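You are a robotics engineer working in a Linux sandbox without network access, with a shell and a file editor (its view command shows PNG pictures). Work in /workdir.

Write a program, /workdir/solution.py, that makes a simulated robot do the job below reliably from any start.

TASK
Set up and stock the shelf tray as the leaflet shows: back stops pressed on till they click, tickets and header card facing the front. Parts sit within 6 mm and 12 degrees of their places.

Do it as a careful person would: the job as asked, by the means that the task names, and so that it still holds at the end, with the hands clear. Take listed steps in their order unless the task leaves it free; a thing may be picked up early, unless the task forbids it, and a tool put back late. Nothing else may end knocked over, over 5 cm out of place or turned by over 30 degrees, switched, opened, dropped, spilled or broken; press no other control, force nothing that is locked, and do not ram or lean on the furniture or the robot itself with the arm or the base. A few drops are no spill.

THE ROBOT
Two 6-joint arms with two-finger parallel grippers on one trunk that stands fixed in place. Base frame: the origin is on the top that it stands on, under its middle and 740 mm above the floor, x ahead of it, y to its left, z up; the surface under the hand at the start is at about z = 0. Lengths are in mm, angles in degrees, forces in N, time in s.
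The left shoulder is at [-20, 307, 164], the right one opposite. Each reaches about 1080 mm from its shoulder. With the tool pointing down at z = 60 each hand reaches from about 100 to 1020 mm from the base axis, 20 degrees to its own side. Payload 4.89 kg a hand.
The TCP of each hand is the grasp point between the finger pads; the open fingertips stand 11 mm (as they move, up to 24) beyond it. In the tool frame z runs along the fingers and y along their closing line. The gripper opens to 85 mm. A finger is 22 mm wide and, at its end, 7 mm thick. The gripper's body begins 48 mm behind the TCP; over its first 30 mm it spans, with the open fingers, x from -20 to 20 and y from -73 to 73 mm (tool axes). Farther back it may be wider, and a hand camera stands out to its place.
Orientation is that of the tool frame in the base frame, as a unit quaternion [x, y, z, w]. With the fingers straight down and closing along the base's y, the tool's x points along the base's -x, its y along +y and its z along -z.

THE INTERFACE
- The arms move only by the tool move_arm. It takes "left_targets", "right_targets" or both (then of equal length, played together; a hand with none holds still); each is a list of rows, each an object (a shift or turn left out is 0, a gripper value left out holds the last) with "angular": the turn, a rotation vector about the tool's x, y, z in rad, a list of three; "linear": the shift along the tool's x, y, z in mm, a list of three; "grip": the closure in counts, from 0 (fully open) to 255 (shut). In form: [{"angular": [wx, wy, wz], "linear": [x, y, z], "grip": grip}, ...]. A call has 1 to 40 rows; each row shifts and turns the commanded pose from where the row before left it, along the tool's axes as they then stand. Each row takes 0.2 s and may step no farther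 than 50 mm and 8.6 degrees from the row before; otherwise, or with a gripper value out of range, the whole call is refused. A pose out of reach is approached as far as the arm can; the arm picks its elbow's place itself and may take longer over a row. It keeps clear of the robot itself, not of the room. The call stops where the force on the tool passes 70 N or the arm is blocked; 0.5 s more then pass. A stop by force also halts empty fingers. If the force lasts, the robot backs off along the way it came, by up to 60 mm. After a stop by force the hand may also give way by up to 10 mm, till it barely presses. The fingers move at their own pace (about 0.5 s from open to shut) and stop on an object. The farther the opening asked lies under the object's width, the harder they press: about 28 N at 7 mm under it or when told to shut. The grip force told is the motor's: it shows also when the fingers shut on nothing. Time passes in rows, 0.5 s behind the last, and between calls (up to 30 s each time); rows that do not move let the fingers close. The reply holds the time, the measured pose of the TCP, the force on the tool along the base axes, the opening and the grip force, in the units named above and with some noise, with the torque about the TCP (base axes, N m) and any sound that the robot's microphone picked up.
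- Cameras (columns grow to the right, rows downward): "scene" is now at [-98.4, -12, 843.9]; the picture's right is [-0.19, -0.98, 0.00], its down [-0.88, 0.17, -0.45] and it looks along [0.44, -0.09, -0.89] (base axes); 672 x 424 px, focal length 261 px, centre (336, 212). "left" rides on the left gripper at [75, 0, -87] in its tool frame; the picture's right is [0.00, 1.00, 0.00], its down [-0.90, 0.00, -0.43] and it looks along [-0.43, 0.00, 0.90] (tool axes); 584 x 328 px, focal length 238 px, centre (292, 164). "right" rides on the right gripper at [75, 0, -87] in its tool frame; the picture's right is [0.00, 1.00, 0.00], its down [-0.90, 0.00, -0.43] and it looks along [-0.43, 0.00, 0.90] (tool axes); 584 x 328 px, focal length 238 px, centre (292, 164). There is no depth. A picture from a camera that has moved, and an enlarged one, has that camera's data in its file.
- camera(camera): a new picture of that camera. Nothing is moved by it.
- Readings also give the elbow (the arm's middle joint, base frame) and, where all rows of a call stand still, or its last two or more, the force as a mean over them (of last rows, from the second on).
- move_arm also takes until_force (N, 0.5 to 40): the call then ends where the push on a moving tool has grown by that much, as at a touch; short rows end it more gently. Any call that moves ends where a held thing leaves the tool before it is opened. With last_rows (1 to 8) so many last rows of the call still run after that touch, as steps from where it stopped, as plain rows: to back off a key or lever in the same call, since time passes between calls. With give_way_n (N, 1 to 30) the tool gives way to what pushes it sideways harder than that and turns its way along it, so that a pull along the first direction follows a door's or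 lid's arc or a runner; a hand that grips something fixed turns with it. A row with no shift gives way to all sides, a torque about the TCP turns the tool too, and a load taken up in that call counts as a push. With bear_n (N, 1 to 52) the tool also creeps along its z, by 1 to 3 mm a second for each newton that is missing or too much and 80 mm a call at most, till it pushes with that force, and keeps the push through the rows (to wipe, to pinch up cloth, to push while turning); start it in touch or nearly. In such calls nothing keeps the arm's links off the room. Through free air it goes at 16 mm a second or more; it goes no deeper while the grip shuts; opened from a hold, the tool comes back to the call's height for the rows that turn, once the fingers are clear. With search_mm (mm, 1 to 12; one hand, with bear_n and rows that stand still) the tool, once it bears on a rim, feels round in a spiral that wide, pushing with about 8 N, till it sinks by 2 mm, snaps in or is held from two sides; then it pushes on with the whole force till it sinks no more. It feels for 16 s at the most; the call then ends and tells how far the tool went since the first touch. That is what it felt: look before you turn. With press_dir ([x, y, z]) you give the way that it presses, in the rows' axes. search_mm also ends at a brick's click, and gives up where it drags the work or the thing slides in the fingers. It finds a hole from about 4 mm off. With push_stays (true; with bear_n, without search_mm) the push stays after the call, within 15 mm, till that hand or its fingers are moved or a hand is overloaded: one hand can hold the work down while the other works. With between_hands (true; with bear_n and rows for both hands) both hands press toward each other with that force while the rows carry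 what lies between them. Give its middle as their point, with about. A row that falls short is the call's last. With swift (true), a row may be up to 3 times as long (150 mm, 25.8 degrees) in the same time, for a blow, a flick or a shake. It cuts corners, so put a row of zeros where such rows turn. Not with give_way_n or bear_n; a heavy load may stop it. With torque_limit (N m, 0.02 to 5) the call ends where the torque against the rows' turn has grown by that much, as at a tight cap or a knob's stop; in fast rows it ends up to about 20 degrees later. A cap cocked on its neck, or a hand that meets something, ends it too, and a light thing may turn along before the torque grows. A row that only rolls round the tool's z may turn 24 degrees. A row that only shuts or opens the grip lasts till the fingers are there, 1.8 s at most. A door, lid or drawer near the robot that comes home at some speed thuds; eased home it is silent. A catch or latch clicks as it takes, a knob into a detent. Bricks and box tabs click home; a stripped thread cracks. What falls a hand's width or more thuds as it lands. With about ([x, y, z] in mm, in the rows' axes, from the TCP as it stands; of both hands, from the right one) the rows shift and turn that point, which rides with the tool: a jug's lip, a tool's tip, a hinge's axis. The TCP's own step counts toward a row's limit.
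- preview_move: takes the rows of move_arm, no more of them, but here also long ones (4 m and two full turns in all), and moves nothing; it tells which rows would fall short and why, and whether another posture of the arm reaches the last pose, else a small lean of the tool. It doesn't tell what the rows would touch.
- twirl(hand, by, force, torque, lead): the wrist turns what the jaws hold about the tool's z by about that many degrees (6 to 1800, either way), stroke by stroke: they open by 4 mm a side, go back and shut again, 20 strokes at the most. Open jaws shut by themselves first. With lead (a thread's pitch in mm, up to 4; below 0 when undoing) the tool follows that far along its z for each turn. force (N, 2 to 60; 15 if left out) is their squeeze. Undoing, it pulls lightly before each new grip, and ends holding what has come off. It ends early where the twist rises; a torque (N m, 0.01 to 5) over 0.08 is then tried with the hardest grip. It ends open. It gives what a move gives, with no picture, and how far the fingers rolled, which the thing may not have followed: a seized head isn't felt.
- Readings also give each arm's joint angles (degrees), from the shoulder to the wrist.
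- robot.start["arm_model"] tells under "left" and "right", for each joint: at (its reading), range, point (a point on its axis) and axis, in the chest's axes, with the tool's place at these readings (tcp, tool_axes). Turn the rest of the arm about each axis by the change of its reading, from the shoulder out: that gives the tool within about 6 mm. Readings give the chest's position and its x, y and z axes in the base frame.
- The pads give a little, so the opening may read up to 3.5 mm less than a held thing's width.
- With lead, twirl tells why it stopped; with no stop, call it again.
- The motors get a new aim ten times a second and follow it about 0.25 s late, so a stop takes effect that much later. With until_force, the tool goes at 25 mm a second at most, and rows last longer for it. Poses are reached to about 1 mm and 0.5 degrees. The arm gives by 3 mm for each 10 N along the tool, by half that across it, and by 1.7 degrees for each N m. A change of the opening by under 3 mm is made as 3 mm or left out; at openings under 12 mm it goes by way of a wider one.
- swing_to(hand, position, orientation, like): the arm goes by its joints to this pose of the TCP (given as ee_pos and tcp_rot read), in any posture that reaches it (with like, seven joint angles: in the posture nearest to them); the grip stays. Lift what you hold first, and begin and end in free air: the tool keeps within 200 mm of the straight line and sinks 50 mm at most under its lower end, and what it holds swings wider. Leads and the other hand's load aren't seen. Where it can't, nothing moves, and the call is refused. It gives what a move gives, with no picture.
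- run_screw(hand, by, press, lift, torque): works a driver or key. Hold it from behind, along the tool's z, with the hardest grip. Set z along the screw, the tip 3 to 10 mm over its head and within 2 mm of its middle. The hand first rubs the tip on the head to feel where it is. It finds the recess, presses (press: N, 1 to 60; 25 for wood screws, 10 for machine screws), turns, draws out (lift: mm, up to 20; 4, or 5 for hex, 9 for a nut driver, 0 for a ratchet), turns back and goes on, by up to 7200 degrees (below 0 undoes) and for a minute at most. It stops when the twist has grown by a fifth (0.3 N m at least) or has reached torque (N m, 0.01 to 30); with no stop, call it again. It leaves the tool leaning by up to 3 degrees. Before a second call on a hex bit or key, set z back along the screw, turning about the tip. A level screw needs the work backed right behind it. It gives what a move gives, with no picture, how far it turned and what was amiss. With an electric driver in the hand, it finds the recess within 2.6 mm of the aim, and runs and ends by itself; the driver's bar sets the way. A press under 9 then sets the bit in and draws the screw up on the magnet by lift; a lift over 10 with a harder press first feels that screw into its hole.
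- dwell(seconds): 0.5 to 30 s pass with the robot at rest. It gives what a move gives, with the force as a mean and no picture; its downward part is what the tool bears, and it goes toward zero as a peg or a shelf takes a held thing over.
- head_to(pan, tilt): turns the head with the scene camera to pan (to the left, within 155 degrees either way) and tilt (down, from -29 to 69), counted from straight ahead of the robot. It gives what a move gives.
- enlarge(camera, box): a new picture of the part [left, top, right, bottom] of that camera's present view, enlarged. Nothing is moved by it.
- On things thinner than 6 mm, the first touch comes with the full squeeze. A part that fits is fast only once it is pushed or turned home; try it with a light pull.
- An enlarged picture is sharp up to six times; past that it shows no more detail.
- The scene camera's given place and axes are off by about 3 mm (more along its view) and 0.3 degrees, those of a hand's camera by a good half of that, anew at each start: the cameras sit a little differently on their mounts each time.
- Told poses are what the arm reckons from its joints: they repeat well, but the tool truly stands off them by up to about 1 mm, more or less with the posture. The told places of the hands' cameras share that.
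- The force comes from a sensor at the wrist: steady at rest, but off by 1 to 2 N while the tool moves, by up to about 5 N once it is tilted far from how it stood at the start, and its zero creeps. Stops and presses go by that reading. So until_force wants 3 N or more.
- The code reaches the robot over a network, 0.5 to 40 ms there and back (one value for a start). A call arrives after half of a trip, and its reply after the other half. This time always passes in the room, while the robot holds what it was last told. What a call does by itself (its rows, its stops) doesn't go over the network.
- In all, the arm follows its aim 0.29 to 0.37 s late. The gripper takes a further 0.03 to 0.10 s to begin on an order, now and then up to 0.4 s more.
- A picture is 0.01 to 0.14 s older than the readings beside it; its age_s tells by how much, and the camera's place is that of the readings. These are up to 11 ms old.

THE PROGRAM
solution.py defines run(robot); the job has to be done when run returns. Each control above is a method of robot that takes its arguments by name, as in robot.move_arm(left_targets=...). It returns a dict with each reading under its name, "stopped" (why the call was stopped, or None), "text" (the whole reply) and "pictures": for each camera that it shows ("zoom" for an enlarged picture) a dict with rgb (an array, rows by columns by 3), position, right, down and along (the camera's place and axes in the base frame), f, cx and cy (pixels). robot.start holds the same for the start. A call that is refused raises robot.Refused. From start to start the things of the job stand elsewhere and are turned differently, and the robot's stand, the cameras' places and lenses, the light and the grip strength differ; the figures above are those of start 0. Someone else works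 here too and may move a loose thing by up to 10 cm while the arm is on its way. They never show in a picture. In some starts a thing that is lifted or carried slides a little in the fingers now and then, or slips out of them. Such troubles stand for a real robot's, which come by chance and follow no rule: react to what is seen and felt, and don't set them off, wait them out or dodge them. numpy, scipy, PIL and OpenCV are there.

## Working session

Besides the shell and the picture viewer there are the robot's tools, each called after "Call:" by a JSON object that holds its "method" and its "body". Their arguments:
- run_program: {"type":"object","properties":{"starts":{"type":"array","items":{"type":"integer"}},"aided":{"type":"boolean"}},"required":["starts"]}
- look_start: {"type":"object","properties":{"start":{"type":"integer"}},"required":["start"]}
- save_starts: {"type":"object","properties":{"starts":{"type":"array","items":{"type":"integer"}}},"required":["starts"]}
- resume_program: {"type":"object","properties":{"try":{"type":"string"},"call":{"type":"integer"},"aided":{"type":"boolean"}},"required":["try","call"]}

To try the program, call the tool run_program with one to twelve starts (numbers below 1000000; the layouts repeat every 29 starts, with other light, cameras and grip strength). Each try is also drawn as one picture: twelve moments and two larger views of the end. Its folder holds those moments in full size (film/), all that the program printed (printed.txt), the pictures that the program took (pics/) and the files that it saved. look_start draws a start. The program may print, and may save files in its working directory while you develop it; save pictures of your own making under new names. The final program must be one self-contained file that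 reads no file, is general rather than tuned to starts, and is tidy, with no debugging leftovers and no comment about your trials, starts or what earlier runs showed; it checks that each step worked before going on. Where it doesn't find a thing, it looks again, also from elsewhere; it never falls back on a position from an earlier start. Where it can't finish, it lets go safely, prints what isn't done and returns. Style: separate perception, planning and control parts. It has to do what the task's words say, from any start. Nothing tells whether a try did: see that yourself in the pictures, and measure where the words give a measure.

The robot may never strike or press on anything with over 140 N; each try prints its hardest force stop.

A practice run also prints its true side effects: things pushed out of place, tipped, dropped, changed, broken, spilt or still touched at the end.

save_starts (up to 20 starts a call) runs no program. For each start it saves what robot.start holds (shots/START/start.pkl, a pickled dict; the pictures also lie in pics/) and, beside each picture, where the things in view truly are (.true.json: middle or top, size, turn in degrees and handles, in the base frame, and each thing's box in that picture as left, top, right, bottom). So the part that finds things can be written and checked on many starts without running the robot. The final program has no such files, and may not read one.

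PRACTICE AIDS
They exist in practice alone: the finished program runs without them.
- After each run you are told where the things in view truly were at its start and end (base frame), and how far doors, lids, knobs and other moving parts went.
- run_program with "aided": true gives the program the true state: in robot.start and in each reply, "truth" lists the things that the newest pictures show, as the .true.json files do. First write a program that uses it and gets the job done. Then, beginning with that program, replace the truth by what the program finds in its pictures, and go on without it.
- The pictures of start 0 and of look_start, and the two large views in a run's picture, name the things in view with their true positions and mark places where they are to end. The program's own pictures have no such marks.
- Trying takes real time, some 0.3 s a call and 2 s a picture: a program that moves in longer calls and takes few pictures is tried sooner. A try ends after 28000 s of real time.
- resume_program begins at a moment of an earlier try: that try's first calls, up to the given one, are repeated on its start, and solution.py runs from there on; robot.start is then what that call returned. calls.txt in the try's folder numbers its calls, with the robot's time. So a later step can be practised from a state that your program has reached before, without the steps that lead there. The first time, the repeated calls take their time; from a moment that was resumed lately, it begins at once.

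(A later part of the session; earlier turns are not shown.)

```bash
cd /workdir/dev; cat src/a_geometry.py src/b_kit.py src/b_world.py
```

```text
"""Sets up and stocks the shelf tray as its leaflet shows.

Sections: geometry, the kit, the robot's body, perception, planning, control, the job.
Lengths are in mm, angles in degrees; a pose is a 4 x 4 matrix in the base frame.
"""
import contextlib
import functools
import itertools
from dataclasses import dataclass, field

import cv2
import numpy as np
from scipy import ndimage
from scipy.optimize import least_squares
from scipy.spatial import ConvexHull
from scipy.spatial.transform import Rotation

# =====================================================================================
# GEOMETRY
# =====================================================================================

X, Y, Z = np.eye(3)


def unit(v):
    return v / (np.linalg.norm(v, axis=-1, keepdims=True) + 1e-12)


def frame(rotation=None, position=(0, 0, 0)):
    pose = np.eye(4)
    if rotation is not None:
        pose[:3, :3] = rotation
    pose[:3, 3] = position
    return pose


def shift(x=0.0, y=0.0, z=0.0):
    return frame(position=(x, y, z))


def turn(axis, degrees):
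    return frame(cv2.Rodrigues(np.radians(degrees) * np.asarray(axis, float))[0])


def inverse(pose):
    return frame(pose[:3, :3].T, -pose[:3, :3].T @ pose[:3, 3])


def apply(pose, points):
    return np.asarray(points, float) @ pose[:3, :3].T + pose[:3, 3]


def rotation_vector(pose):
    return Rotation.from_matrix(pose[:3, :3]).as_rotvec()


def heading(pose):
    return np.degrees(np.arctan2(pose[1, 0], pose[0, 0]))


def difference(a, b):
    """Distance and angle between two poses."""
    return (np.linalg.norm(a[:3, 3] - b[:3, 3]),
            np.degrees(np.linalg.norm(rotation_vector(inverse(a) @ b))))


def nudge(step):
    """The pose for a small step: three shifts, then a rotation vector in degrees."""
    return frame(cv2.Rodrigues(np.radians(np.asarray(step[3:], float)))[0], step[:3])


def between(a, b, share):
    """The pose that lies this share of the way from a to b."""
    spin = cv2.Rodrigues(rotation_vector(inverse(a) @ b) * share)[0]
    return frame(a[:3, :3] @ spin, a[:3, 3] + (b[:3, 3] - a[:3, 3]) * share)


DOWN = turn(Y, 180)
FLIPS = (frame(), turn(Z, 180), turn(X, 180), turn(Y, 180))     # the turns that a box doesn't show


class Boxes:
    """A set of oriented boxes, for clearances and for lines of sight."""

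    def __init__(self, centres, axes, halves):
        self.centres, self.axes, self.halves = centres, axes, halves

    @classmethod
    def spanning(cls, *spans):
        """Boxes from (x0, x1, y0, y1, z0, z1) spans."""
        spans = np.array(spans, float).reshape(-1, 3, 2)
        return cls(spans.mean(2), np.tile(np.eye(3), (len(spans), 1, 1)),
                   np.abs(spans[..., 1] - spans[..., 0]) / 2)

    @classmethod
    def joined(cls, sets):
        sets = [cls.spanning(), *sets]
        return cls(*(np.concatenate([getattr(s, name) for s in sets])
                     for name in ("centres", "axes", "halves")))

    def __len__(self):
        return len(self.centres)

    def __getitem__(self, rows):
        return Boxes(self.centres[rows], self.axes[rows], self.halves[rows])

    def at(self, pose):
        return Boxes(apply(pose, self.centres), pose[:3, :3] @ self.axes, self.halves)

    def grown(self, by):
        return Boxes(self.centres, self.axes, self.halves + by)

    def corners(self):
        signs = np.array(list(itertools.product((-1, 1), repeat=3)))
        return self.centres[:, None] + (signs * self.halves[:, None]) @ self.axes.transpose(0, 2, 1)

    def local(self, points):
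        """Points in the axes of each box: (boxes, points, 3)."""
        return (points[None] - self.centres[:, None]) @ self.axes

    def distance(self, points):
        """Signed distance from each point to the nearest box."""
        out = np.abs(self.local(points)) - self.halves[:, None]
        gaps = np.linalg.norm(np.maximum(out, 0), axis=2) + np.minimum(out.max(2), 0)
        return gaps.min(0, initial=1e9)

    def hide(self, points, eye):
        """Which points cannot be seen from the eye."""
        start = self.local(points)
        ray = self.local(eye[None]) - start
        ray[np.abs(ray) < 1e-9] = 1e-9
        a, b = (-self.halves[:, None] - start) / ray, (self.halves[:, None] - start) / ray
        enter, leave = np.minimum(a, b).max(2), np.maximum(a, b).min(2)
        return ((enter < leave) & (leave > 0) & (leave < 1)).any(0)

    def clearance(self, other, limit=40.0):
        """Smallest gap to the other boxes by separating axes; the limit if it is wider."""
        if not len(self) or not len(other):
            return limit
        out = np.maximum(np.abs(other.local(self.centres)) - other.halves[:, None], 0)
        j, i = np.nonzero(np.linalg.norm(out, axis=2) < np.linalg.norm(self.halves, axis=1) + limit)
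        if not len(i):
            return limit
        a, b = self.axes[i].transpose(0, 2, 1), other.axes[j].transpose(0, 2, 1)
        crossed = np.cross(a[:, :, None], b[:, None]).reshape(-1, 9, 3)
        crossed[np.linalg.norm(crossed, axis=2) < 1e-3] = Z
        axes = np.concatenate([a, b, unit(crossed)], 1)
        gaps = (np.abs(axes @ (self.centres[i] - other.centres[j])[..., None])
                - np.abs(axes @ self.axes[i]) @ self.halves[i][..., None]
                - np.abs(axes @ other.axes[j]) @ other.halves[j][..., None])
        return min(limit, gaps.max(1).min())


def convex_edges(corners):
    """Edges of a convex body as (start, end, normal of one face, normal of the other)."""
    hull = ConvexHull(corners)
    edges = []
    for i, neighbours in enumerate(hull.neighbors):
        for j in neighbours:
            if j > i and hull.equations[i, :3] @ hull.equations[j, :3] < 0.999:
                a, b = np.intersect1d(hull.simplices[i], hull.simplices[j])
                edges.append((hull.points[a], hull.points[b], hull.equations[i, :3], hull.equations[j, :3]))
    return edges


class Outline:
    """Points along the edges of convex bodies, with the faces that meet there."""

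    def __init__(self, bodies, spacing=3.0, lines=()):
        rows = []
        edges = [edge for body in bodies for edge in convex_edges(body)] + list(lines)
        for a, b, one, other in edges:
            length = np.linalg.norm(b - a)
            count = int(np.clip(length / spacing, 3, 40))
            margin = min(1.5 / length, 0.3)
            rows += [(a + (b - a) * s, (b - a) / length, one, other)
                     for s in np.linspace(margin, 1 - margin, count)]
        self.points, self.tangents, self.one, self.other = np.array(rows).transpose(1, 0, 2)


# =====================================================================================
# THE KIT, as the leaflet draws it. A part's frame lies in its middle, with x along its
# length and z up; its front looks along -y. Other things have theirs on the underside.
# =====================================================================================

COLOURS = ("purple", "green", "red")        # of the lanes, left to right, seen from the front
LANE = 74.1                                 # from one lane to the next
PLATE_TOP, HOLDER_TOP = 12.0, 8.0


class Shape:
    """A rigid body: boxes for clearances and sight, an outline for fitting to pictures."""

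    def __init__(self, spans, bodies=None, lines=(), spacing=3.0):
        self.boxes = spans if isinstance(spans, Boxes) else Boxes.spanning(*spans)
        self.bodies = self.boxes.corners() if bodies is None else np.array(bodies, float)
        self.outline = Outline(self.bodies, spacing, lines)
        self.corners = self.bodies.reshape(-1, 3)
        self.size = np.ptp(self.corners, axis=0)


@dataclass(eq=False)
class Kind:
    name: str
    shape: Shape
    colours: tuple                          # that it comes in
    rests: tuple = (frame(),)               # ways to stay on the bare table
    has_front: bool = False
    slots: tuple = ()

    @property
    def height(self):
        return self.shape.size[2]


@dataclass(eq=False)
class Slot:
    """A place for a part on the plate or in a holder."""
    kind: Kind
    floor: np.ndarray
    rim: float                              # how far what takes the part stands above the floor
    colour: str = None

    @property
    def seat(self):
        return self.floor @ shift(z=self.kind.height / 2)


def centred(length, depth, height):
    return (-length / 2, length / 2, -depth / 2, depth / 2, -height / 2, height / 2)


def footed(length, depth, height):
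    return (-length / 2, length / 2, -depth / 2, depth / 2, 0, height)


FLAT = (shift(z=2) @ turn(X, 90),)
STOP = Kind("back stop", Shape([(-17, 17, -10, 10, -36, -20.2), (-21.8, 21.8, -3.8, 3.8, -20, 35.8)], spacing=2),
            ("orange",), (shift(z=36), shift(z=7.8) @ turn(X, 96)))
DIVIDER = Kind("divider", Shape(
    [(-60, 60, -2, 2, -27.5, 12.5), (-52, 52, -2, 2, 12, 20), (-45, 45, -2, 2, 12, 27.5)],
    [[(s * x, y, z) for s in (-1, 1) for y in (-2, 2) for x, z in ((60, -27.5), (60, 12.5), (45, 27.5))]]),
    ("grey",), FLAT)
FENCE = Kind("fence", Shape([centred(226, 4, 36)]), ("grey",), FLAT)
CARTON = Kind("carton", Shape([centred(58, 42, 88)]), COLOURS,
              (shift(z=44), shift(z=21) @ turn(X, 90), shift(z=29) @ turn(Y, 90)))
TICKET = Kind("ticket", Shape([centred(50, 4, 32)], spacing=2), COLOURS, FLAT, True)
HEADER = Kind("header card", Shape([centred(200, 4, 130)]), ("teal",), FLAT + (shift(z=2) @ turn(X, -90),), True)
PARTS = (STOP, DIVIDER, FENCE, CARTON, TICKET, HEADER)


def slot_walls(slot, play, wall):
    """The block round a slot."""
    length, depth = slot.kind.shape.size[:2] + 2 * (np.array(play) + wall)
    return Boxes.spanning(footed(length, depth, slot.rim)).at(slot.floor)


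def plate_kind():
    """The plate. Its slots are in the order of the leaflet's steps."""
    def row(kind, y, rim, lanes=(0,), degrees=0):
        return [Slot(kind, shift(k * LANE, y, PLATE_TOP) @ turn(Z, degrees), rim, colour)
                for k, colour in zip(lanes, itertools.cycle(kind.colours))]

    slots = (row(STOP, 0.6, 8, (-1, 0, 1)) + row(DIVIDER, 8.5, 12, (-1.5, -0.5, 0.5, 1.5), 90) + row(FENCE, -62, 12)
             + row(CARTON, -33, 0, (-1, 0, 1)) + row(TICKET, -85.6, 8, (-1, 0, 1)) + row(HEADER, 84, 24))
    boxes, lines = [Boxes.spanning(footed(270, 190, PLATE_TOP))], []
    for slot in slots:
        if slot.kind is STOP:
            boxes.append(Boxes.spanning(footed(23.8, 9.8, 7.5)).at(slot.floor))
        elif slot.kind is not CARTON:
            wall, mouth = (4, 4.1) if slot.kind is HEADER else (3, 3.7)
            boxes.append(slot_walls(slot, (0.5, 0.5), wall))
            half = slot.kind.shape.size[0] / 2 + 0.5
            lines += [(*apply(slot.floor, [(-half, y, slot.rim), (half, y, slot.rim)]), Z, Z) for y in (-mouth, mouth)]
    return Kind("plate", Shape(Boxes.joined(boxes), lines=lines, spacing=4.0), ("grey",), slots=slots)


def holder_kind(kind, length, depth, rim, places):
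    slots = [Slot(kind, shift(x, y, HOLDER_TOP), rim) for x, y in places]
    boxes = [Boxes.spanning(footed(length, depth, HOLDER_TOP))] + [slot_walls(slot, (3, 1.2), 4.2) for slot in slots]
    return Kind(f"{kind.name} holder", Shape(Boxes.joined(boxes), spacing=4.0), ("wood",), slots=slots)


PLATE = plate_kind()
HOLDERS = (holder_kind(HEADER, 225, 60, 32, [(0, 0)]),
           holder_kind(DIVIDER, 150, 140, 12, [(0, y) for y in (-51, -17, 17, 51)]),
           holder_kind(FENCE, 250, 45, 12, [(0, 0)]),
           holder_kind(TICKET, 230, 40, 12, [(x, 0) for x in (-75, 0, 75)]))
LEAFLET = Kind("leaflet", Shape(Boxes.spanning(centred(420, 5, 326)).at(shift(z=133) @ turn(X, -36))), ("grey",))
STOCK_BOX = Kind("stock box", Shape([footed(110, 65, 75)]), ("yellow",))


@dataclass(eq=False)
class Thing:
    kind: Kind
    colour: str
    pose: np.ndarray = field(default_factory=frame)
    carrier: "Thing" = None                 # the plate or holder that it sits in
    slot: Slot = None
    found: bool = False                     # whether its pose is known
    doubtful: bool = False                  # whether it has to be looked at before it goes into the tray
    hold: "Hold" = None                     # while it is in a hand

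    @property
    def name(self):
        return f"{self.colour} {self.kind.name}" if len(self.kind.colours) > 1 else self.kind.name

    @property
    def boxes(self):
        return self.kind.shape.boxes.at(self.pose)

    @property
    def position(self):
        return self.pose[:3, 3]


@dataclass
class Spot:
    """Somewhere for a part to rest."""
    pose: np.ndarray
    carrier: Thing = None
    slot: Slot = None


def whole_kit():
    """All that belongs on the table, what is easiest to find first."""
    kit = [Thing(kind, colour) for kind in (LEAFLET, STOCK_BOX, STOCK_BOX, PLATE, HOLDERS[0], CARTON, *HOLDERS[1:],
                                            STOP, STOP, STOP) for colour in kind.colours]
    return kit + [Thing(slot.kind, None, slot.seat, holder, slot, doubtful=slot.kind.has_front)
                  for holder in kit if holder.kind in HOLDERS for slot in holder.kind.slots]


class World:
    """What is known about the things on the table."""

    def __init__(self, table):
        self.table = table                  # its spans in x and y
        self.kit = whole_kit()
        self.plate = next(thing for thing in self.kit if thing.kind is PLATE)

    @property
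    def things(self):
        return [thing for thing in self.kit if thing.found]

    @property
    def missing(self):
        return [thing for thing in self.kit if not (thing.found or thing.carrier or thing.hold)]

    @property
    def loose_parts(self):
        return [thing for thing in self.kit if thing.kind in PARTS and (thing.found or thing.hold) and not self.in_place(thing)]

    def in_place(self, part):
        """Whether a part sits in the tray as the leaflet shows."""
        if part.carrier is not self.plate or part.colour != part.slot.colour or part.doubtful:
            return False
        offsets = [difference(seat, part.pose) for seat in self.seats(part.slot)]
        return any(distance < 4 and degrees < 7 for distance, degrees in offsets)

    def seats(self, slot):
        """The right poses for a part in a slot of the plate."""
        return [self.plate.pose @ slot.seat @ flip for flip in FLIPS[:1 if slot.kind.has_front else 2]]

    def open_slots(self, slots):
        return [slot for slot in slots if not any(part.slot is slot and self.in_place(part) for part in self.kit)]

    def riders(self, carrier):
        return [thing for thing in self.kit if thing.carrier is carrier]

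    def sitting_in(self, slot):
        return next((thing for thing in self.kit if thing.slot is slot), None)

    def move(self, thing, pose):
        for rider in self.riders(thing):
            rider.pose, rider.found = pose @ inverse(thing.pose) @ rider.pose, True
        thing.pose, thing.found = pose, True

    def lose(self, thing):
        for lost in [thing] + self.riders(thing):
            lost.found = False

    def obstacles(self, *without):
        return Boxes.joined([MAST_FOOT] + [thing.boxes for thing in self.things if thing not in without])

    def room(self):
        """The table's top, and the walls that may stand behind it and to its left."""
        (_, far), (_, left) = self.table
        return Boxes.spanning((-2000, 2000, -2000, 2000, -100, 0), (-2000, 2000, left + 35, 2000, 0, 2000),
                              (far - 8, 2000, -2000, 2000, 0, 2000))
```

```bash
cd /workdir/dev; cat src/c_body.py src/d_look.py
```

```text
# =====================================================================================
# THE ROBOT'S BODY. The left arm mirrors the right one; joints are the six that move.
# =====================================================================================

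SIDES = ("left", "right")
MIRROR = np.diag([1.0, -1.0, 1.0, 1.0])
SHOULDER = np.array([60.0, -420.0, 164.0])
UPPER_ARM, FOREARM, WRIST_OFFSET, WRIST, HAND = 425.0, 392.0, 134.0, 100.0, 242.0
JOINT_RANGES = np.array([(-170, 170), (-95, 112), (2, 164), (-66, 273), (-170, 170), (-175, 175)])
OPEN = 85.2
CAMERA_MOUNT = frame(np.array([(0, 1, 0), (-0.9027, 0, -0.4302), (-0.4302, 0, 0.9027)]).T, (75, 0, -87.5))


def other(side):
    return SIDES[side == "left"]


def mirrored(side, pose):
    return MIRROR @ pose @ MIRROR if side == "left" else pose


def base_of(side):
    return mirrored(side, frame(position=SHOULDER))[:3, 3]


class Balls:
    """A set of spheres."""

    def __init__(self, centres, radii):
        self.centres, self.radii = centres, radii

    @classmethod
    def along(cls, *links):
        """Spheres along (start, end, radius, count) links."""
        return cls(np.concatenate([np.linspace(a, b, count) for a, b, _, count in links]),
                   np.concatenate([np.full(count, radius) for _, _, radius, count in links]))

    @classmethod
    def joined(cls, sets):
        return cls(np.concatenate([s.centres for s in sets]), np.concatenate([s.radii for s in sets]))

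    def __getitem__(self, rows):
        return Balls(self.centres[rows], self.radii[rows])

    def clearance(self, other):
        if isinstance(other, Boxes):
            return (other.distance(self.centres) - self.radii).min()
        return (np.linalg.norm(self.centres[:, None] - other.centres, axis=2)
                - self.radii[:, None] - other.radii).min()

    def hide(self, points, eye, margin=0.0):
        """Which points cannot be seen from the eye."""
        lengths = np.linalg.norm(points - eye, axis=1)
        depths = np.clip(unit(points - eye) @ (self.centres - eye).T, 0, lengths[:, None])
        return (((self.centres - eye) ** 2).sum(1) - depths ** 2 < (self.radii + margin) ** 2).any(1)


MAST = Balls.along(((-15, 0, 94), (-175, 0, 820), 20, 30))
TRUNK = Balls.joined([MAST, Balls(np.array([(-135.0, 0, 850)]), np.array([75.0]))])
MAST_FOOT = Boxes.spanning((-105, 73, -25, 25, 88, 109), (-48, 48, -48, 48, 0, 60), (-35, 35, -35, 35, 60, 88))


def link_spheres():
    """An arm's spheres, as steps from the shoulder: up, aside, and along upper arm, forearm, wrist and hand."""
    up, aside, upper, fore, wrist, down = np.eye(6)
    root, elbow = 138 * aside, UPPER_ARM * upper
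    fore_end = elbow + FOREARM * fore
    hinge = fore_end + WRIST_OFFSET * aside
    flange = hinge + WRIST * wrist
    return Balls.along(
        (-150 * up, 20 * up, 64, 5), (96 * aside - 5 * upper, root, 83.5, 1), (40 * aside, 160 * aside, 62, 4),
        (root, elbow + root, 52, 13), (elbow + 27 * aside, elbow + 150 * aside, 58, 4),
        (elbow + 7 * aside - 25 * fore, elbow + 7 * aside + 90 * fore, 60, 4),
        (elbow + 7 * aside + 130 * fore, fore_end + 7 * aside, 42, 9), (fore_end - 13 * aside, hinge, 42, 5),
        (hinge - 12 * wrist, flange + 10 * wrist, 42, 5), (flange - 20 * down, flange + 80 * down, 42, 5))


class Posture:
    """An arm at given joint angles: its tool's pose and its links."""

    SPHERES = link_spheres()
    ROOT, SHOULDER, BEYOND, FOREARM, WRIST = slice(0, 23), slice(5, 10), slice(10, None), slice(27, 37), slice(40, None)

    def __init__(self, side, joints):
        self.side, self.joints = side, np.asarray(joints, float)
        pan, lift, bend, pitch, lean, _ = np.radians(self.joints)
        ahead, aside = np.array([(np.cos(pan), np.sin(pan), 0), (-np.sin(pan), np.cos(pan), 0)])
        upper, fore, wrist, above = (np.sin(a) * ahead + np.cos(a) * Z for a in (
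            lift, lift + bend, lift + bend - pitch + np.pi / 2, lift + bend - pitch))
        down = -above * np.sin(lean) + aside * np.cos(lean)
        steps = np.array([Z, aside, upper, fore, wrist, down])
        tcp = SHOULDER + np.array([0, WRIST_OFFSET, UPPER_ARM, FOREARM, WRIST, HAND]) @ steps
        tool = frame(np.column_stack([-wrist, np.cross(wrist, down), down]), tcp)
        self.tool = mirrored(side, tool @ turn(Z, self.joints[5]))
        self.links = Balls((SHOULDER + self.SPHERES.centres @ steps) * (1, -1 if side == "left" else 1, 1),
                           self.SPHERES.radii)

    @classmethod
    def reaching(cls, side, pose):
        """The elbow-up posture that puts the tool there, or None."""
        pose = mirrored(side, pose)
        down = pose[:3, 2]
        flange = pose[:3, 3] - HAND * down - SHOULDER
        radius = np.hypot(*flange[:2])
        if radius < WRIST_OFFSET + 10:
            return None
        pan = np.arctan2(flange[1], flange[0]) - np.arcsin(WRIST_OFFSET / radius)
        ahead, aside = np.array([(np.cos(pan), np.sin(pan), 0), (-np.sin(pan), np.cos(pan), 0)])
        wrist = unit(np.cross(down, aside))
        out, up = (flange - WRIST * wrist) @ ahead, (flange - WRIST * wrist)[2]
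        cosine = (out ** 2 + up ** 2 - UPPER_ARM ** 2 - FOREARM ** 2) / (2 * UPPER_ARM * FOREARM)
        if abs(cosine) > 0.97 or abs(down @ aside) > 0.93:
            return None
        bend = np.arccos(cosine)
        lift = np.arctan2(out, up) - np.arctan2(FOREARM * np.sin(bend), UPPER_ARM + FOREARM * cosine)
        joints = np.degrees([(pan + np.pi) % (2 * np.pi) - np.pi, lift, bend,
                             lift + bend - np.arctan2(-wrist[2], wrist @ ahead), np.arccos(down @ aside),
                             np.arctan2(pose[:3, 0] @ np.cross(wrist, down), -pose[:3, 0] @ wrist)])
        if (joints < JOINT_RANGES[:, 0] + 4).any() or (joints > JOINT_RANGES[:, 1] - 4).any():
            return None
        return cls(side, joints)


def fingertip(gap):
    """How far the fingertips stand beyond the TCP."""
    return np.interp(gap, (5, 25, 45, 65, 85), (24.1, 23.6, 21.6, 17.7, 10.9))


@functools.lru_cache(maxsize=None)
def gripper(gap):
    """The gripper's boxes in the tool's frame."""
    tip, inner = fingertip(gap), gap / 2
    spans = [(-20, 20, -42, 42, -103, -49), (-35, 35, -35, 35, -140, -103),
             (-55, -31, -15, 15, -120, -84), (30, 98, -14, 14, -118, -82)]
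    for half, near, far, back, front in ((11, inner, inner + 7, tip - 37.5, tip),
                                         (8, inner + 5, inner + 13.5, tip - 37.5, tip - 6.5),
                                         (14, inner + 5, inner + 22, tip - 45, tip - 26),
                                         (14, inner + 5, inner + 33, tip - 62, tip - 38),
                                         (18, 20, 63 + gap / 8.5, -85, tip - 60)):
        spans += [(-half, half, s * near, s * far, back, front) for s in (-1, 1)]
    return Boxes.spanning(*spans)


OPEN_HAND = gripper(OPEN)


# =====================================================================================
# PERCEPTION. Things are found by the colours on their faces, then measured by their edges.
# =====================================================================================

TABLE_RGB = np.array([140.0, 110.0, 87.0])      # pictures are balanced so that the table shows like this
FAR = 5000.0

# Each paint is a stretch in the plane of log(red / green) and log(blue / green), and its width.
PAINTS = {
    "table": ((0.175, -0.15), (0.245, -0.225), 0.022),
    "wood": ((0.23, -0.295), (0.38, -0.56), 0.03),
    "grey": ((-0.02, 0.02), (0.11, -0.09), 0.03),
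    "orange": ((0.55, -0.47), (0.72, -0.95), 0.06),
    "red": ((0.40, -0.11), (0.90, -0.27), 0.06),
    "purple": ((0.12, 0.16), (0.28, 0.55), 0.06),
    "green": ((-0.09, -0.42), (-0.40, -0.25), 0.065),
    "teal": ((-0.22, 0.0), (-0.70, 0.06), 0.05),
    "yellow": ((0.06, -0.36), (0.14, -0.65), 0.035),
}
CHROMA_STEP, CHROMA_CELLS = 0.01, 256


def paint_chances():
    """For each paint, how likely it is at each cell of the colour plane."""
    steps = (np.arange(CHROMA_CELLS) - CHROMA_CELLS / 2) * CHROMA_STEP
    cells = np.stack(np.meshgrid(steps, steps, indexing="ij"), -1).reshape(-1, 2)
    odds = {}
    for name, (start, end, width) in PAINTS.items():
        stretch = np.subtract(end, start)
        nearest = start + np.clip((cells - start) @ stretch / (stretch @ stretch), 0, 1)[:, None] * stretch
        odds[name] = (1 + ((cells - nearest) ** 2).sum(1) / (8 * width ** 2)) ** -5
    return {name: (value / (sum(odds.values()) + 1e-3)).astype(np.float32) for name, value in odds.items()}


PAINT_CHANCES = paint_chances()


def camera_pose(picture):
    return frame(np.column_stack([picture[k] for k in ("right", "down", "along")]), picture["position"])


def sample(image, pixels, outside=None):
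    """The image's values at a two-dimensional array of pixel positions."""
    border = {"borderMode": cv2.BORDER_REPLICATE} if outside is None else {"borderValue": outside}
    return cv2.remap(image, (pixels - 0.5).astype(np.float32), None, cv2.INTER_LINEAR, **border)


def table_grid(spans, pitch, height=0.0):
    xs, ys = np.meshgrid(*(np.arange(low, high, pitch) for low, high in spans), indexing="ij")
    return np.stack([xs, ys, np.full(xs.shape, height)], -1)


@dataclass
class Lens:
    """What has been learnt about one camera."""
    trust: float = 1.0
    error: np.ndarray = field(default_factory=lambda: np.zeros(6))      # of its mount, as a nudge
    gains: np.ndarray = field(default_factory=lambda: np.ones(3))
    table_seen: int = 0


class View:
    """One picture, with what the robot itself hides in it."""

    def __init__(self, picture, lens, blockers, arms):
        self.lens, self.blockers, self.arms = lens, blockers, arms
        self.told, self.rgb = camera_pose(picture), np.asarray(picture["rgb"])
        self.pose = self.told @ nudge(lens.error)
        self.focal, self.centre = picture["f"], np.array([picture["cx"], picture["cy"]])
        self.size = np.array(self.rgb.shape[1::-1])

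    @property
    def eye(self):
        return self.pose[:3, 3]

    def project(self, points):
        """Pixels of the points, and how many mm a pixel spans there."""
        local = apply(inverse(self.pose), points)
        scale = np.maximum(local[..., 2], 1e-3) / self.focal
        return local[..., :2] / scale[..., None] + self.centre, scale

    def covers(self, pixels, margin=2):
        return ((pixels > margin) & (pixels < self.size - margin)).all(-1)

    def shows(self, points, margin=10):
        """Which points lie in the picture and not behind the robot."""
        hidden = self.blockers.hide(points, self.eye) | self.arms.hide(points, self.eye, margin)
        return self.covers(self.project(points)[0]) & ~hidden

    def balance(self):
        """Sets the camera's gains by the table's colour, if this picture shows more of it than any before."""
        points = table_grid(((0, 600), (-480, 480)), 20).reshape(-1, 3)
        columns, rows = self.project(points[self.shows(points)])[0].astype(int).T
        rgb = cv2.blur(self.rgb, (3, 3))[rows, columns].astype(float)
        brown = rgb[(rgb[:, 0] > 1.1 * rgb[:, 1]) & (rgb[:, 1] > 1.1 * rgb[:, 2]) & (rgb[:, 2] > 25)]
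        if len(brown) > max(self.lens.table_seen, 40):
            ratios = np.median(brown / brown[:, 1:2], 0)
            self.lens.gains, self.lens.table_seen = TABLE_RGB / (ratios * np.median(brown[:, 1])), len(brown)

    def tones(self):
        return cv2.GaussianBlur(np.log(self.rgb * self.lens.gains.astype(np.float32) + 25), (0, 0), 0.8)

    def chroma(self):
        """Each pixel's cell in the colour plane."""
        tones = np.log(cv2.GaussianBlur(self.rgb * self.lens.gains.astype(np.float32), (0, 0), 0.7) + 10)
        cells = np.rint((tones[..., ::2] - tones[..., 1:2]) / CHROMA_STEP) + CHROMA_CELLS // 2
        cells[self.rgb.min(2) > 244] = CHROMA_CELLS // 2
        return (np.clip(cells, 0, CHROMA_CELLS - 1) @ (CHROMA_CELLS, 1)).astype(np.uint16)

    def member(self, colours):
        """How likely each pixel is to show one of these paints."""
        return sum(PAINT_CHANCES[colour] for colour in colours)[self.chroma]

    def rays(self):
        """Directions through every other pixel, in the camera's axes."""
        pixels = np.stack(np.meshgrid(*(np.arange(1, size, 2) for size in self.size)), -1)
        return unit(np.dstack([(pixels - self.centre) / self.focal, np.ones(pixels.shape[:2])])).astype(np.float32)

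    def depth_of(self, boxes):
        """How far each ray goes till it meets one of the boxes."""
        depth = np.full(self.rays.shape[:2], FAR, np.float32)
        boxes = boxes.at(inverse(self.pose))
        for corners, centre, axes, half in zip(boxes.corners(), boxes.centres, boxes.axes, boxes.halves):
            if corners[:, 2].max() < 5:
                continue
            pixels = (corners[:, :2] / np.maximum(corners[:, 2:], 1) * self.focal + self.centre) / 2
            (left, top), (right, bottom) = np.clip([pixels.min(0), pixels.max(0) + 1], 0, self.size).astype(int)
            rays = (self.rays[top:bottom, left:right] @ axes.astype(np.float32) + 1e-9).transpose(2, 0, 1)
            a, b = ((centre @ axes + sign * half).astype(np.float32)[:, None, None] / rays for sign in (-1, 1))
            enter, leave = np.minimum(a, b).max(0), np.maximum(a, b).min(0)
            window = depth[top:bottom, left:right]
            np.copyto(window, enter, where=(enter < leave) & (enter > 0) & (enter < window))
        return depth

    def robot_depth(self):
        depth = self.depth_of(self.blockers.grown(2.5))
        for centre, radius in zip(apply(inverse(self.pose), self.arms.centres), self.arms.radii + 12):
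            distance = np.linalg.norm(centre)
            if distance > radius and centre[2] > -radius:
                behind = self.rays @ (centre / distance).astype(np.float32) > np.sqrt(1 - (radius / distance) ** 2)
                depth[behind] = np.minimum(depth[behind], distance - radius)
        return depth


def table_spans(views):
    """How far the table reaches in x and y, by the stretch of its colour that lies between the arms."""
    points = table_grid(((-300, 1100), (-1100, 1100)), 5)
    votes = np.zeros(points.shape[:2])
    for view in views:
        pixels, scale = view.project(points)
        clear = sample(view.robot_depth, pixels / 2, 0) > scale * view.focal
        votes = np.maximum(votes, sample(view.member(["table"]), pixels, 0) * clear)
    patches, _ = ndimage.label(ndimage.binary_opening(votes > 0.6, iterations=3))
    found = points[np.isin(patches, patches[(patches > 0) & (np.abs(points[..., 1]) < 450)])][:, :2]
    return np.percentile(found, (0.1, 99.9), axis=0).T + (-5, 5) if len(found) else None


class Skin:
    """Patches of a thing's faces, as (colours, points, outward normals as long as the patches' areas)."""

    def __init__(self, groups):
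        self.groups = groups
        self.area = sum(np.linalg.norm(normals, axis=1).sum() for _, _, normals in groups)

    @classmethod
    def joined(cls, skins):
        groups = [group for skin in skins for group in skin.groups]
        return cls([(colours, *(np.concatenate([g[k] for g in groups if g[0] == colours]) for k in (1, 2)))
                    for colours in dict.fromkeys(group[0] for group in groups)])

    @classmethod
    def on(cls, boxes, colours, pitch):
        points, normals = [], []
        for centre, axes, half in zip(boxes.centres, boxes.axes, boxes.halves):
            for axis, sign in itertools.product(range(3), (-1, 1)):
                marks = [np.linspace(-1, 1, max(2, round(2 * h / pitch) + 1)) * max(h - 4, 0.87 * h) if h > 4 else [0.0]
                         for h in half]
                marks[axis] = [sign * half[axis]]
                spots = np.array(list(itertools.product(*marks)))
                points.append(centre + spots @ axes.T)
                normals.append(np.tile(sign * axes[:, axis] * 4 * half.prod() / half[axis] / len(spots), (len(spots), 1)))
        points, normals = np.concatenate(points), np.concatenate(normals)
        outside = boxes.distance(points + 0.5 * unit(normals)) > 0.1
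        return cls([(colours, points[outside], normals[outside])])

    def thinned(self):
        """About a third of the patches."""
        rows = [np.random.default_rng(0).random(len(group[1])) < 0.35 for group in self.groups]
        return Skin([(colours, points[r], normals[r]) for (colours, points, normals), r in zip(self.groups, rows)])

    def at(self, pose):
        return Skin([(colours, apply(pose, points), normals @ pose[:3, :3].T) for colours, points, normals in self.groups])


@functools.lru_cache(maxsize=None)
def skin_of(kind, colours):
    boxes = kind.shape.boxes
    pitch = np.sqrt(np.prod(np.sort(kind.shape.size)[1:]) / 30)
    if kind is HEADER:
        return Skin.joined([Skin.on(Boxes.spanning((-100, 100, -2, 2, 20, 65)), colours, 15),
                            Skin.on(Boxes.spanning((-100, 100, -2, 2, -35, 20)), colours + ("grey",), pitch)])
    if kind is PLATE:
        return Skin.on(boxes[[0, -1]], colours, pitch)
    if kind in HOLDERS:
        return Skin.on(boxes[:1], colours + kind.slots[0].kind.colours, 0.8 * pitch)
    return Skin.on(boxes, colours, pitch)


class Sight:
    """What one view tells about things that are not yet accounted for."""

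    def __init__(self, view, world, without=()):
        self.view, self.depth, self.images = view, view.robot_depth.copy(), {}
        (near, far), (right, left) = world.table
        off_table = view.depth_of(Boxes.spanning((near + 10, far - 10, right + 10, left - 10, -1, 0))) == FAR
        self.known = dict.fromkeys(PAINTS, off_table | (self.depth < FAR))
        for thing in world.things:
            if thing not in without:
                self.account_for(thing)

    def account_for(self, thing):
        depth = self.view.depth_of(thing.boxes)
        self.depth, self.images = np.minimum(self.depth, depth + 8), {}
        scale = self.view.project(thing.pose[:3, 3])[1]
        width = 2 * int(np.clip((8 if thing.kind is LEAFLET else 2) / scale, 1, 10)) + 1
        covered = cv2.dilate((depth < FAR).astype(np.uint8), np.ones((width, width), np.uint8)) > 0
        for colour in PAINTS if thing.kind is LEAFLET else (thing.colour, "grey"):
            self.known[colour] = self.known[colour] | covered

    def evidence(self, colours):
        """Two layers: how each pixel speaks for or against a new thing of these colours, and how far it sees."""
        if colours not in self.images:
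            def whole(image):
                return cv2.resize(image.astype(np.float32), tuple(self.view.size), interpolation=cv2.INTER_NEAREST)

            fresh = sum(self.view.member([colour]) * whole(~self.known[colour]) for colour in colours)
            against = 0.4 * (1 - self.view.member(colours)) + 0.6 * self.view.member(["table"])
            self.images[colours] = np.dstack([fresh - against, whole(self.depth)])
        return self.images[colours]


def weigh(sights, skin, poses):
    """For each pose, the area that speaks for it less that against it, and the sum of both."""
    total, seen = np.zeros((2, len(poses)))
    for sight in sights:
        view = sight.view
        local = (inverse(view.pose) @ poses).astype(np.float32)
        rows = np.nonzero(view.covers(view.project(poses[:, :3, 3])[0], -0.6 * view.size[1]))[0]
        for colours, points, normals in skin.groups if len(rows) else ():
            spots = local[rows, :3, :3] @ points.T.astype(np.float32) + local[rows, :3, 3:]
            distances = np.linalg.norm(spots, axis=1)
            areas = np.maximum(-(local[rows, :3, :3] @ normals.T.astype(np.float32) * spots).sum(1) / distances, 0)
            scales = np.maximum(spots[:, 2:], 1) / view.focal
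            layers = sample(sight.evidence(colours), (spots[:, :2] / scales).transpose(0, 2, 1) + view.centre, 0)
            areas *= (distances < layers[..., 1]) * np.minimum(1, 2.5 / scales[:, 0]) * view.lens.trust
            total[rows] += (areas * layers[..., 0]).sum(1)
            seen[rows] += (areas * np.abs(layers[..., 0])).sum(1)
    return total, seen


def merit(sights, skin, poses):
    """Rewards poses that explain much and are contradicted little."""
    total, seen = weigh(sights, skin, poses)
    return total * np.abs(total) / (seen + 1e-6)


def climb(score, poses, freedoms, rounds=18, tries=12, keep=3):
    """Improves each pose by ever smaller random steps, dropping the worst on the way; the best come first."""
    random, best = np.random.default_rng(0), score(poses)
    for scale in np.geomspace(1, 0.04, rounds):
        steps = scale * random.normal(size=(len(poses) * tries, len(freedoms))) @ np.array(freedoms, float)
        trials = np.repeat(poses, tries, 0)
        trials[:, :3, :3] = Rotation.from_rotvec(np.radians(steps[:, 3:])).as_matrix() @ trials[:, :3, :3]
        trials[:, :3, 3] += steps[:, :3]
        scores = score(trials).reshape(-1, tries)
        better = scores.max(1) > best
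        poses = np.where(better[:, None, None], trials[np.arange(len(poses)) * tries + scores.argmax(1)], poses)
        best = np.maximum(best, scores.max(1))
        order = np.argsort(-best)[:max(keep, int(0.8 * len(poses)))]
        poses, best = poses[order], best[order]
    return poses


def hot_spots(sights, colours, spans, height, size, count=14):
    """Where the most unexplained colour gathers at this height."""
    points = table_grid(spans, 8, height)
    heat = np.zeros(points.shape[:2], np.float32)
    for sight in sights:
        layers = sample(sight.evidence(colours), sight.view.project(points)[0], 0)
        heat += np.maximum(layers[..., 0], -0.03) * (np.linalg.norm(points - sight.view.eye, axis=2) < layers[..., 1])
    heat, points, spots = ndimage.gaussian_filter(heat, size / 50).ravel(), points.reshape(-1, 3) * (1, 1, 0), []
    for _ in range(count):
        spots.append(points[np.argmax(heat)])
        heat[np.linalg.norm(points - spots[-1], axis=1) < max(size / 3.5, 35)] = -99
    return spots


@dataclass
class Find:
    pose: np.ndarray
    share: float            # how well the colours agree, from -1 to 1
    looks: float            # about how many clear views show it

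    @classmethod
    def at(cls, sights, skin, pose):
        (total,), (seen,) = weigh(sights, skin, pose[None])
        return cls(pose, total / (seen + 1e-6), 4 * seen / skin.area)

    @property
    def sure(self):
        return self.share > 0.35 and self.looks > 0.12


def polish(sights, skin, pose, size, turns=(0, 0, 0)):
    """The likeliest pose on the table near the given one, which is also tried turned on the spot."""
    starts = np.array([shift(*pose[:3, 3]) @ turn(Z, degrees) @ frame(pose[:3, :3]) for degrees in turns])
    best = climb(functools.partial(merit, sights, skin), starts, on_table(max(6, size / 20), 8), keep=len(turns))
    return Find.at(sights, skin, best[0])


def search(sights, skin, kind, spans, rests=None):
    """The likeliest pose of a thing that rests on the table within these spans."""
    size, starts, rough = kind.shape.size.max(), [], skin.thinned()
    colours, points, _ = max(skin.groups, key=lambda group: np.linalg.norm(group[2], axis=1).sum())
    for rest in rests or kind.rests:
        heights = apply(rest, points)[:, 2]
        x, y, z = apply(rest, points[heights <= np.median(heights) + 4]).mean(0)
        turns = range(0, 180 if rest[2, 2] > 0.9 and kind is not LEAFLET else 360, 15)
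        for spot in hot_spots(sights, colours, spans, z, size):
            poses = np.array([shift(*spot) @ turn(Z, degrees) @ shift(*(size / 8 * np.array(step) - (x, y))) @ rest
                              for degrees in turns for step in ((0, 0), (1, 0), (-1, 0), (0, 1), (0, -1))])
            scores = merit(sights, rough, poses)
            starts += [(scores[i], poses[i]) for i in np.argsort(-scores)[:2]]
    starts = np.array([pose for _, pose in sorted(starts, key=lambda start: -start[0])[:30]])
    best = climb(functools.partial(merit, sights, skin), starts, on_table(max(10, size / 12), 12))[0]
    return polish(sights, skin, best, size, (0, 0, 0, 90, 180, 180, 180, 270))
```

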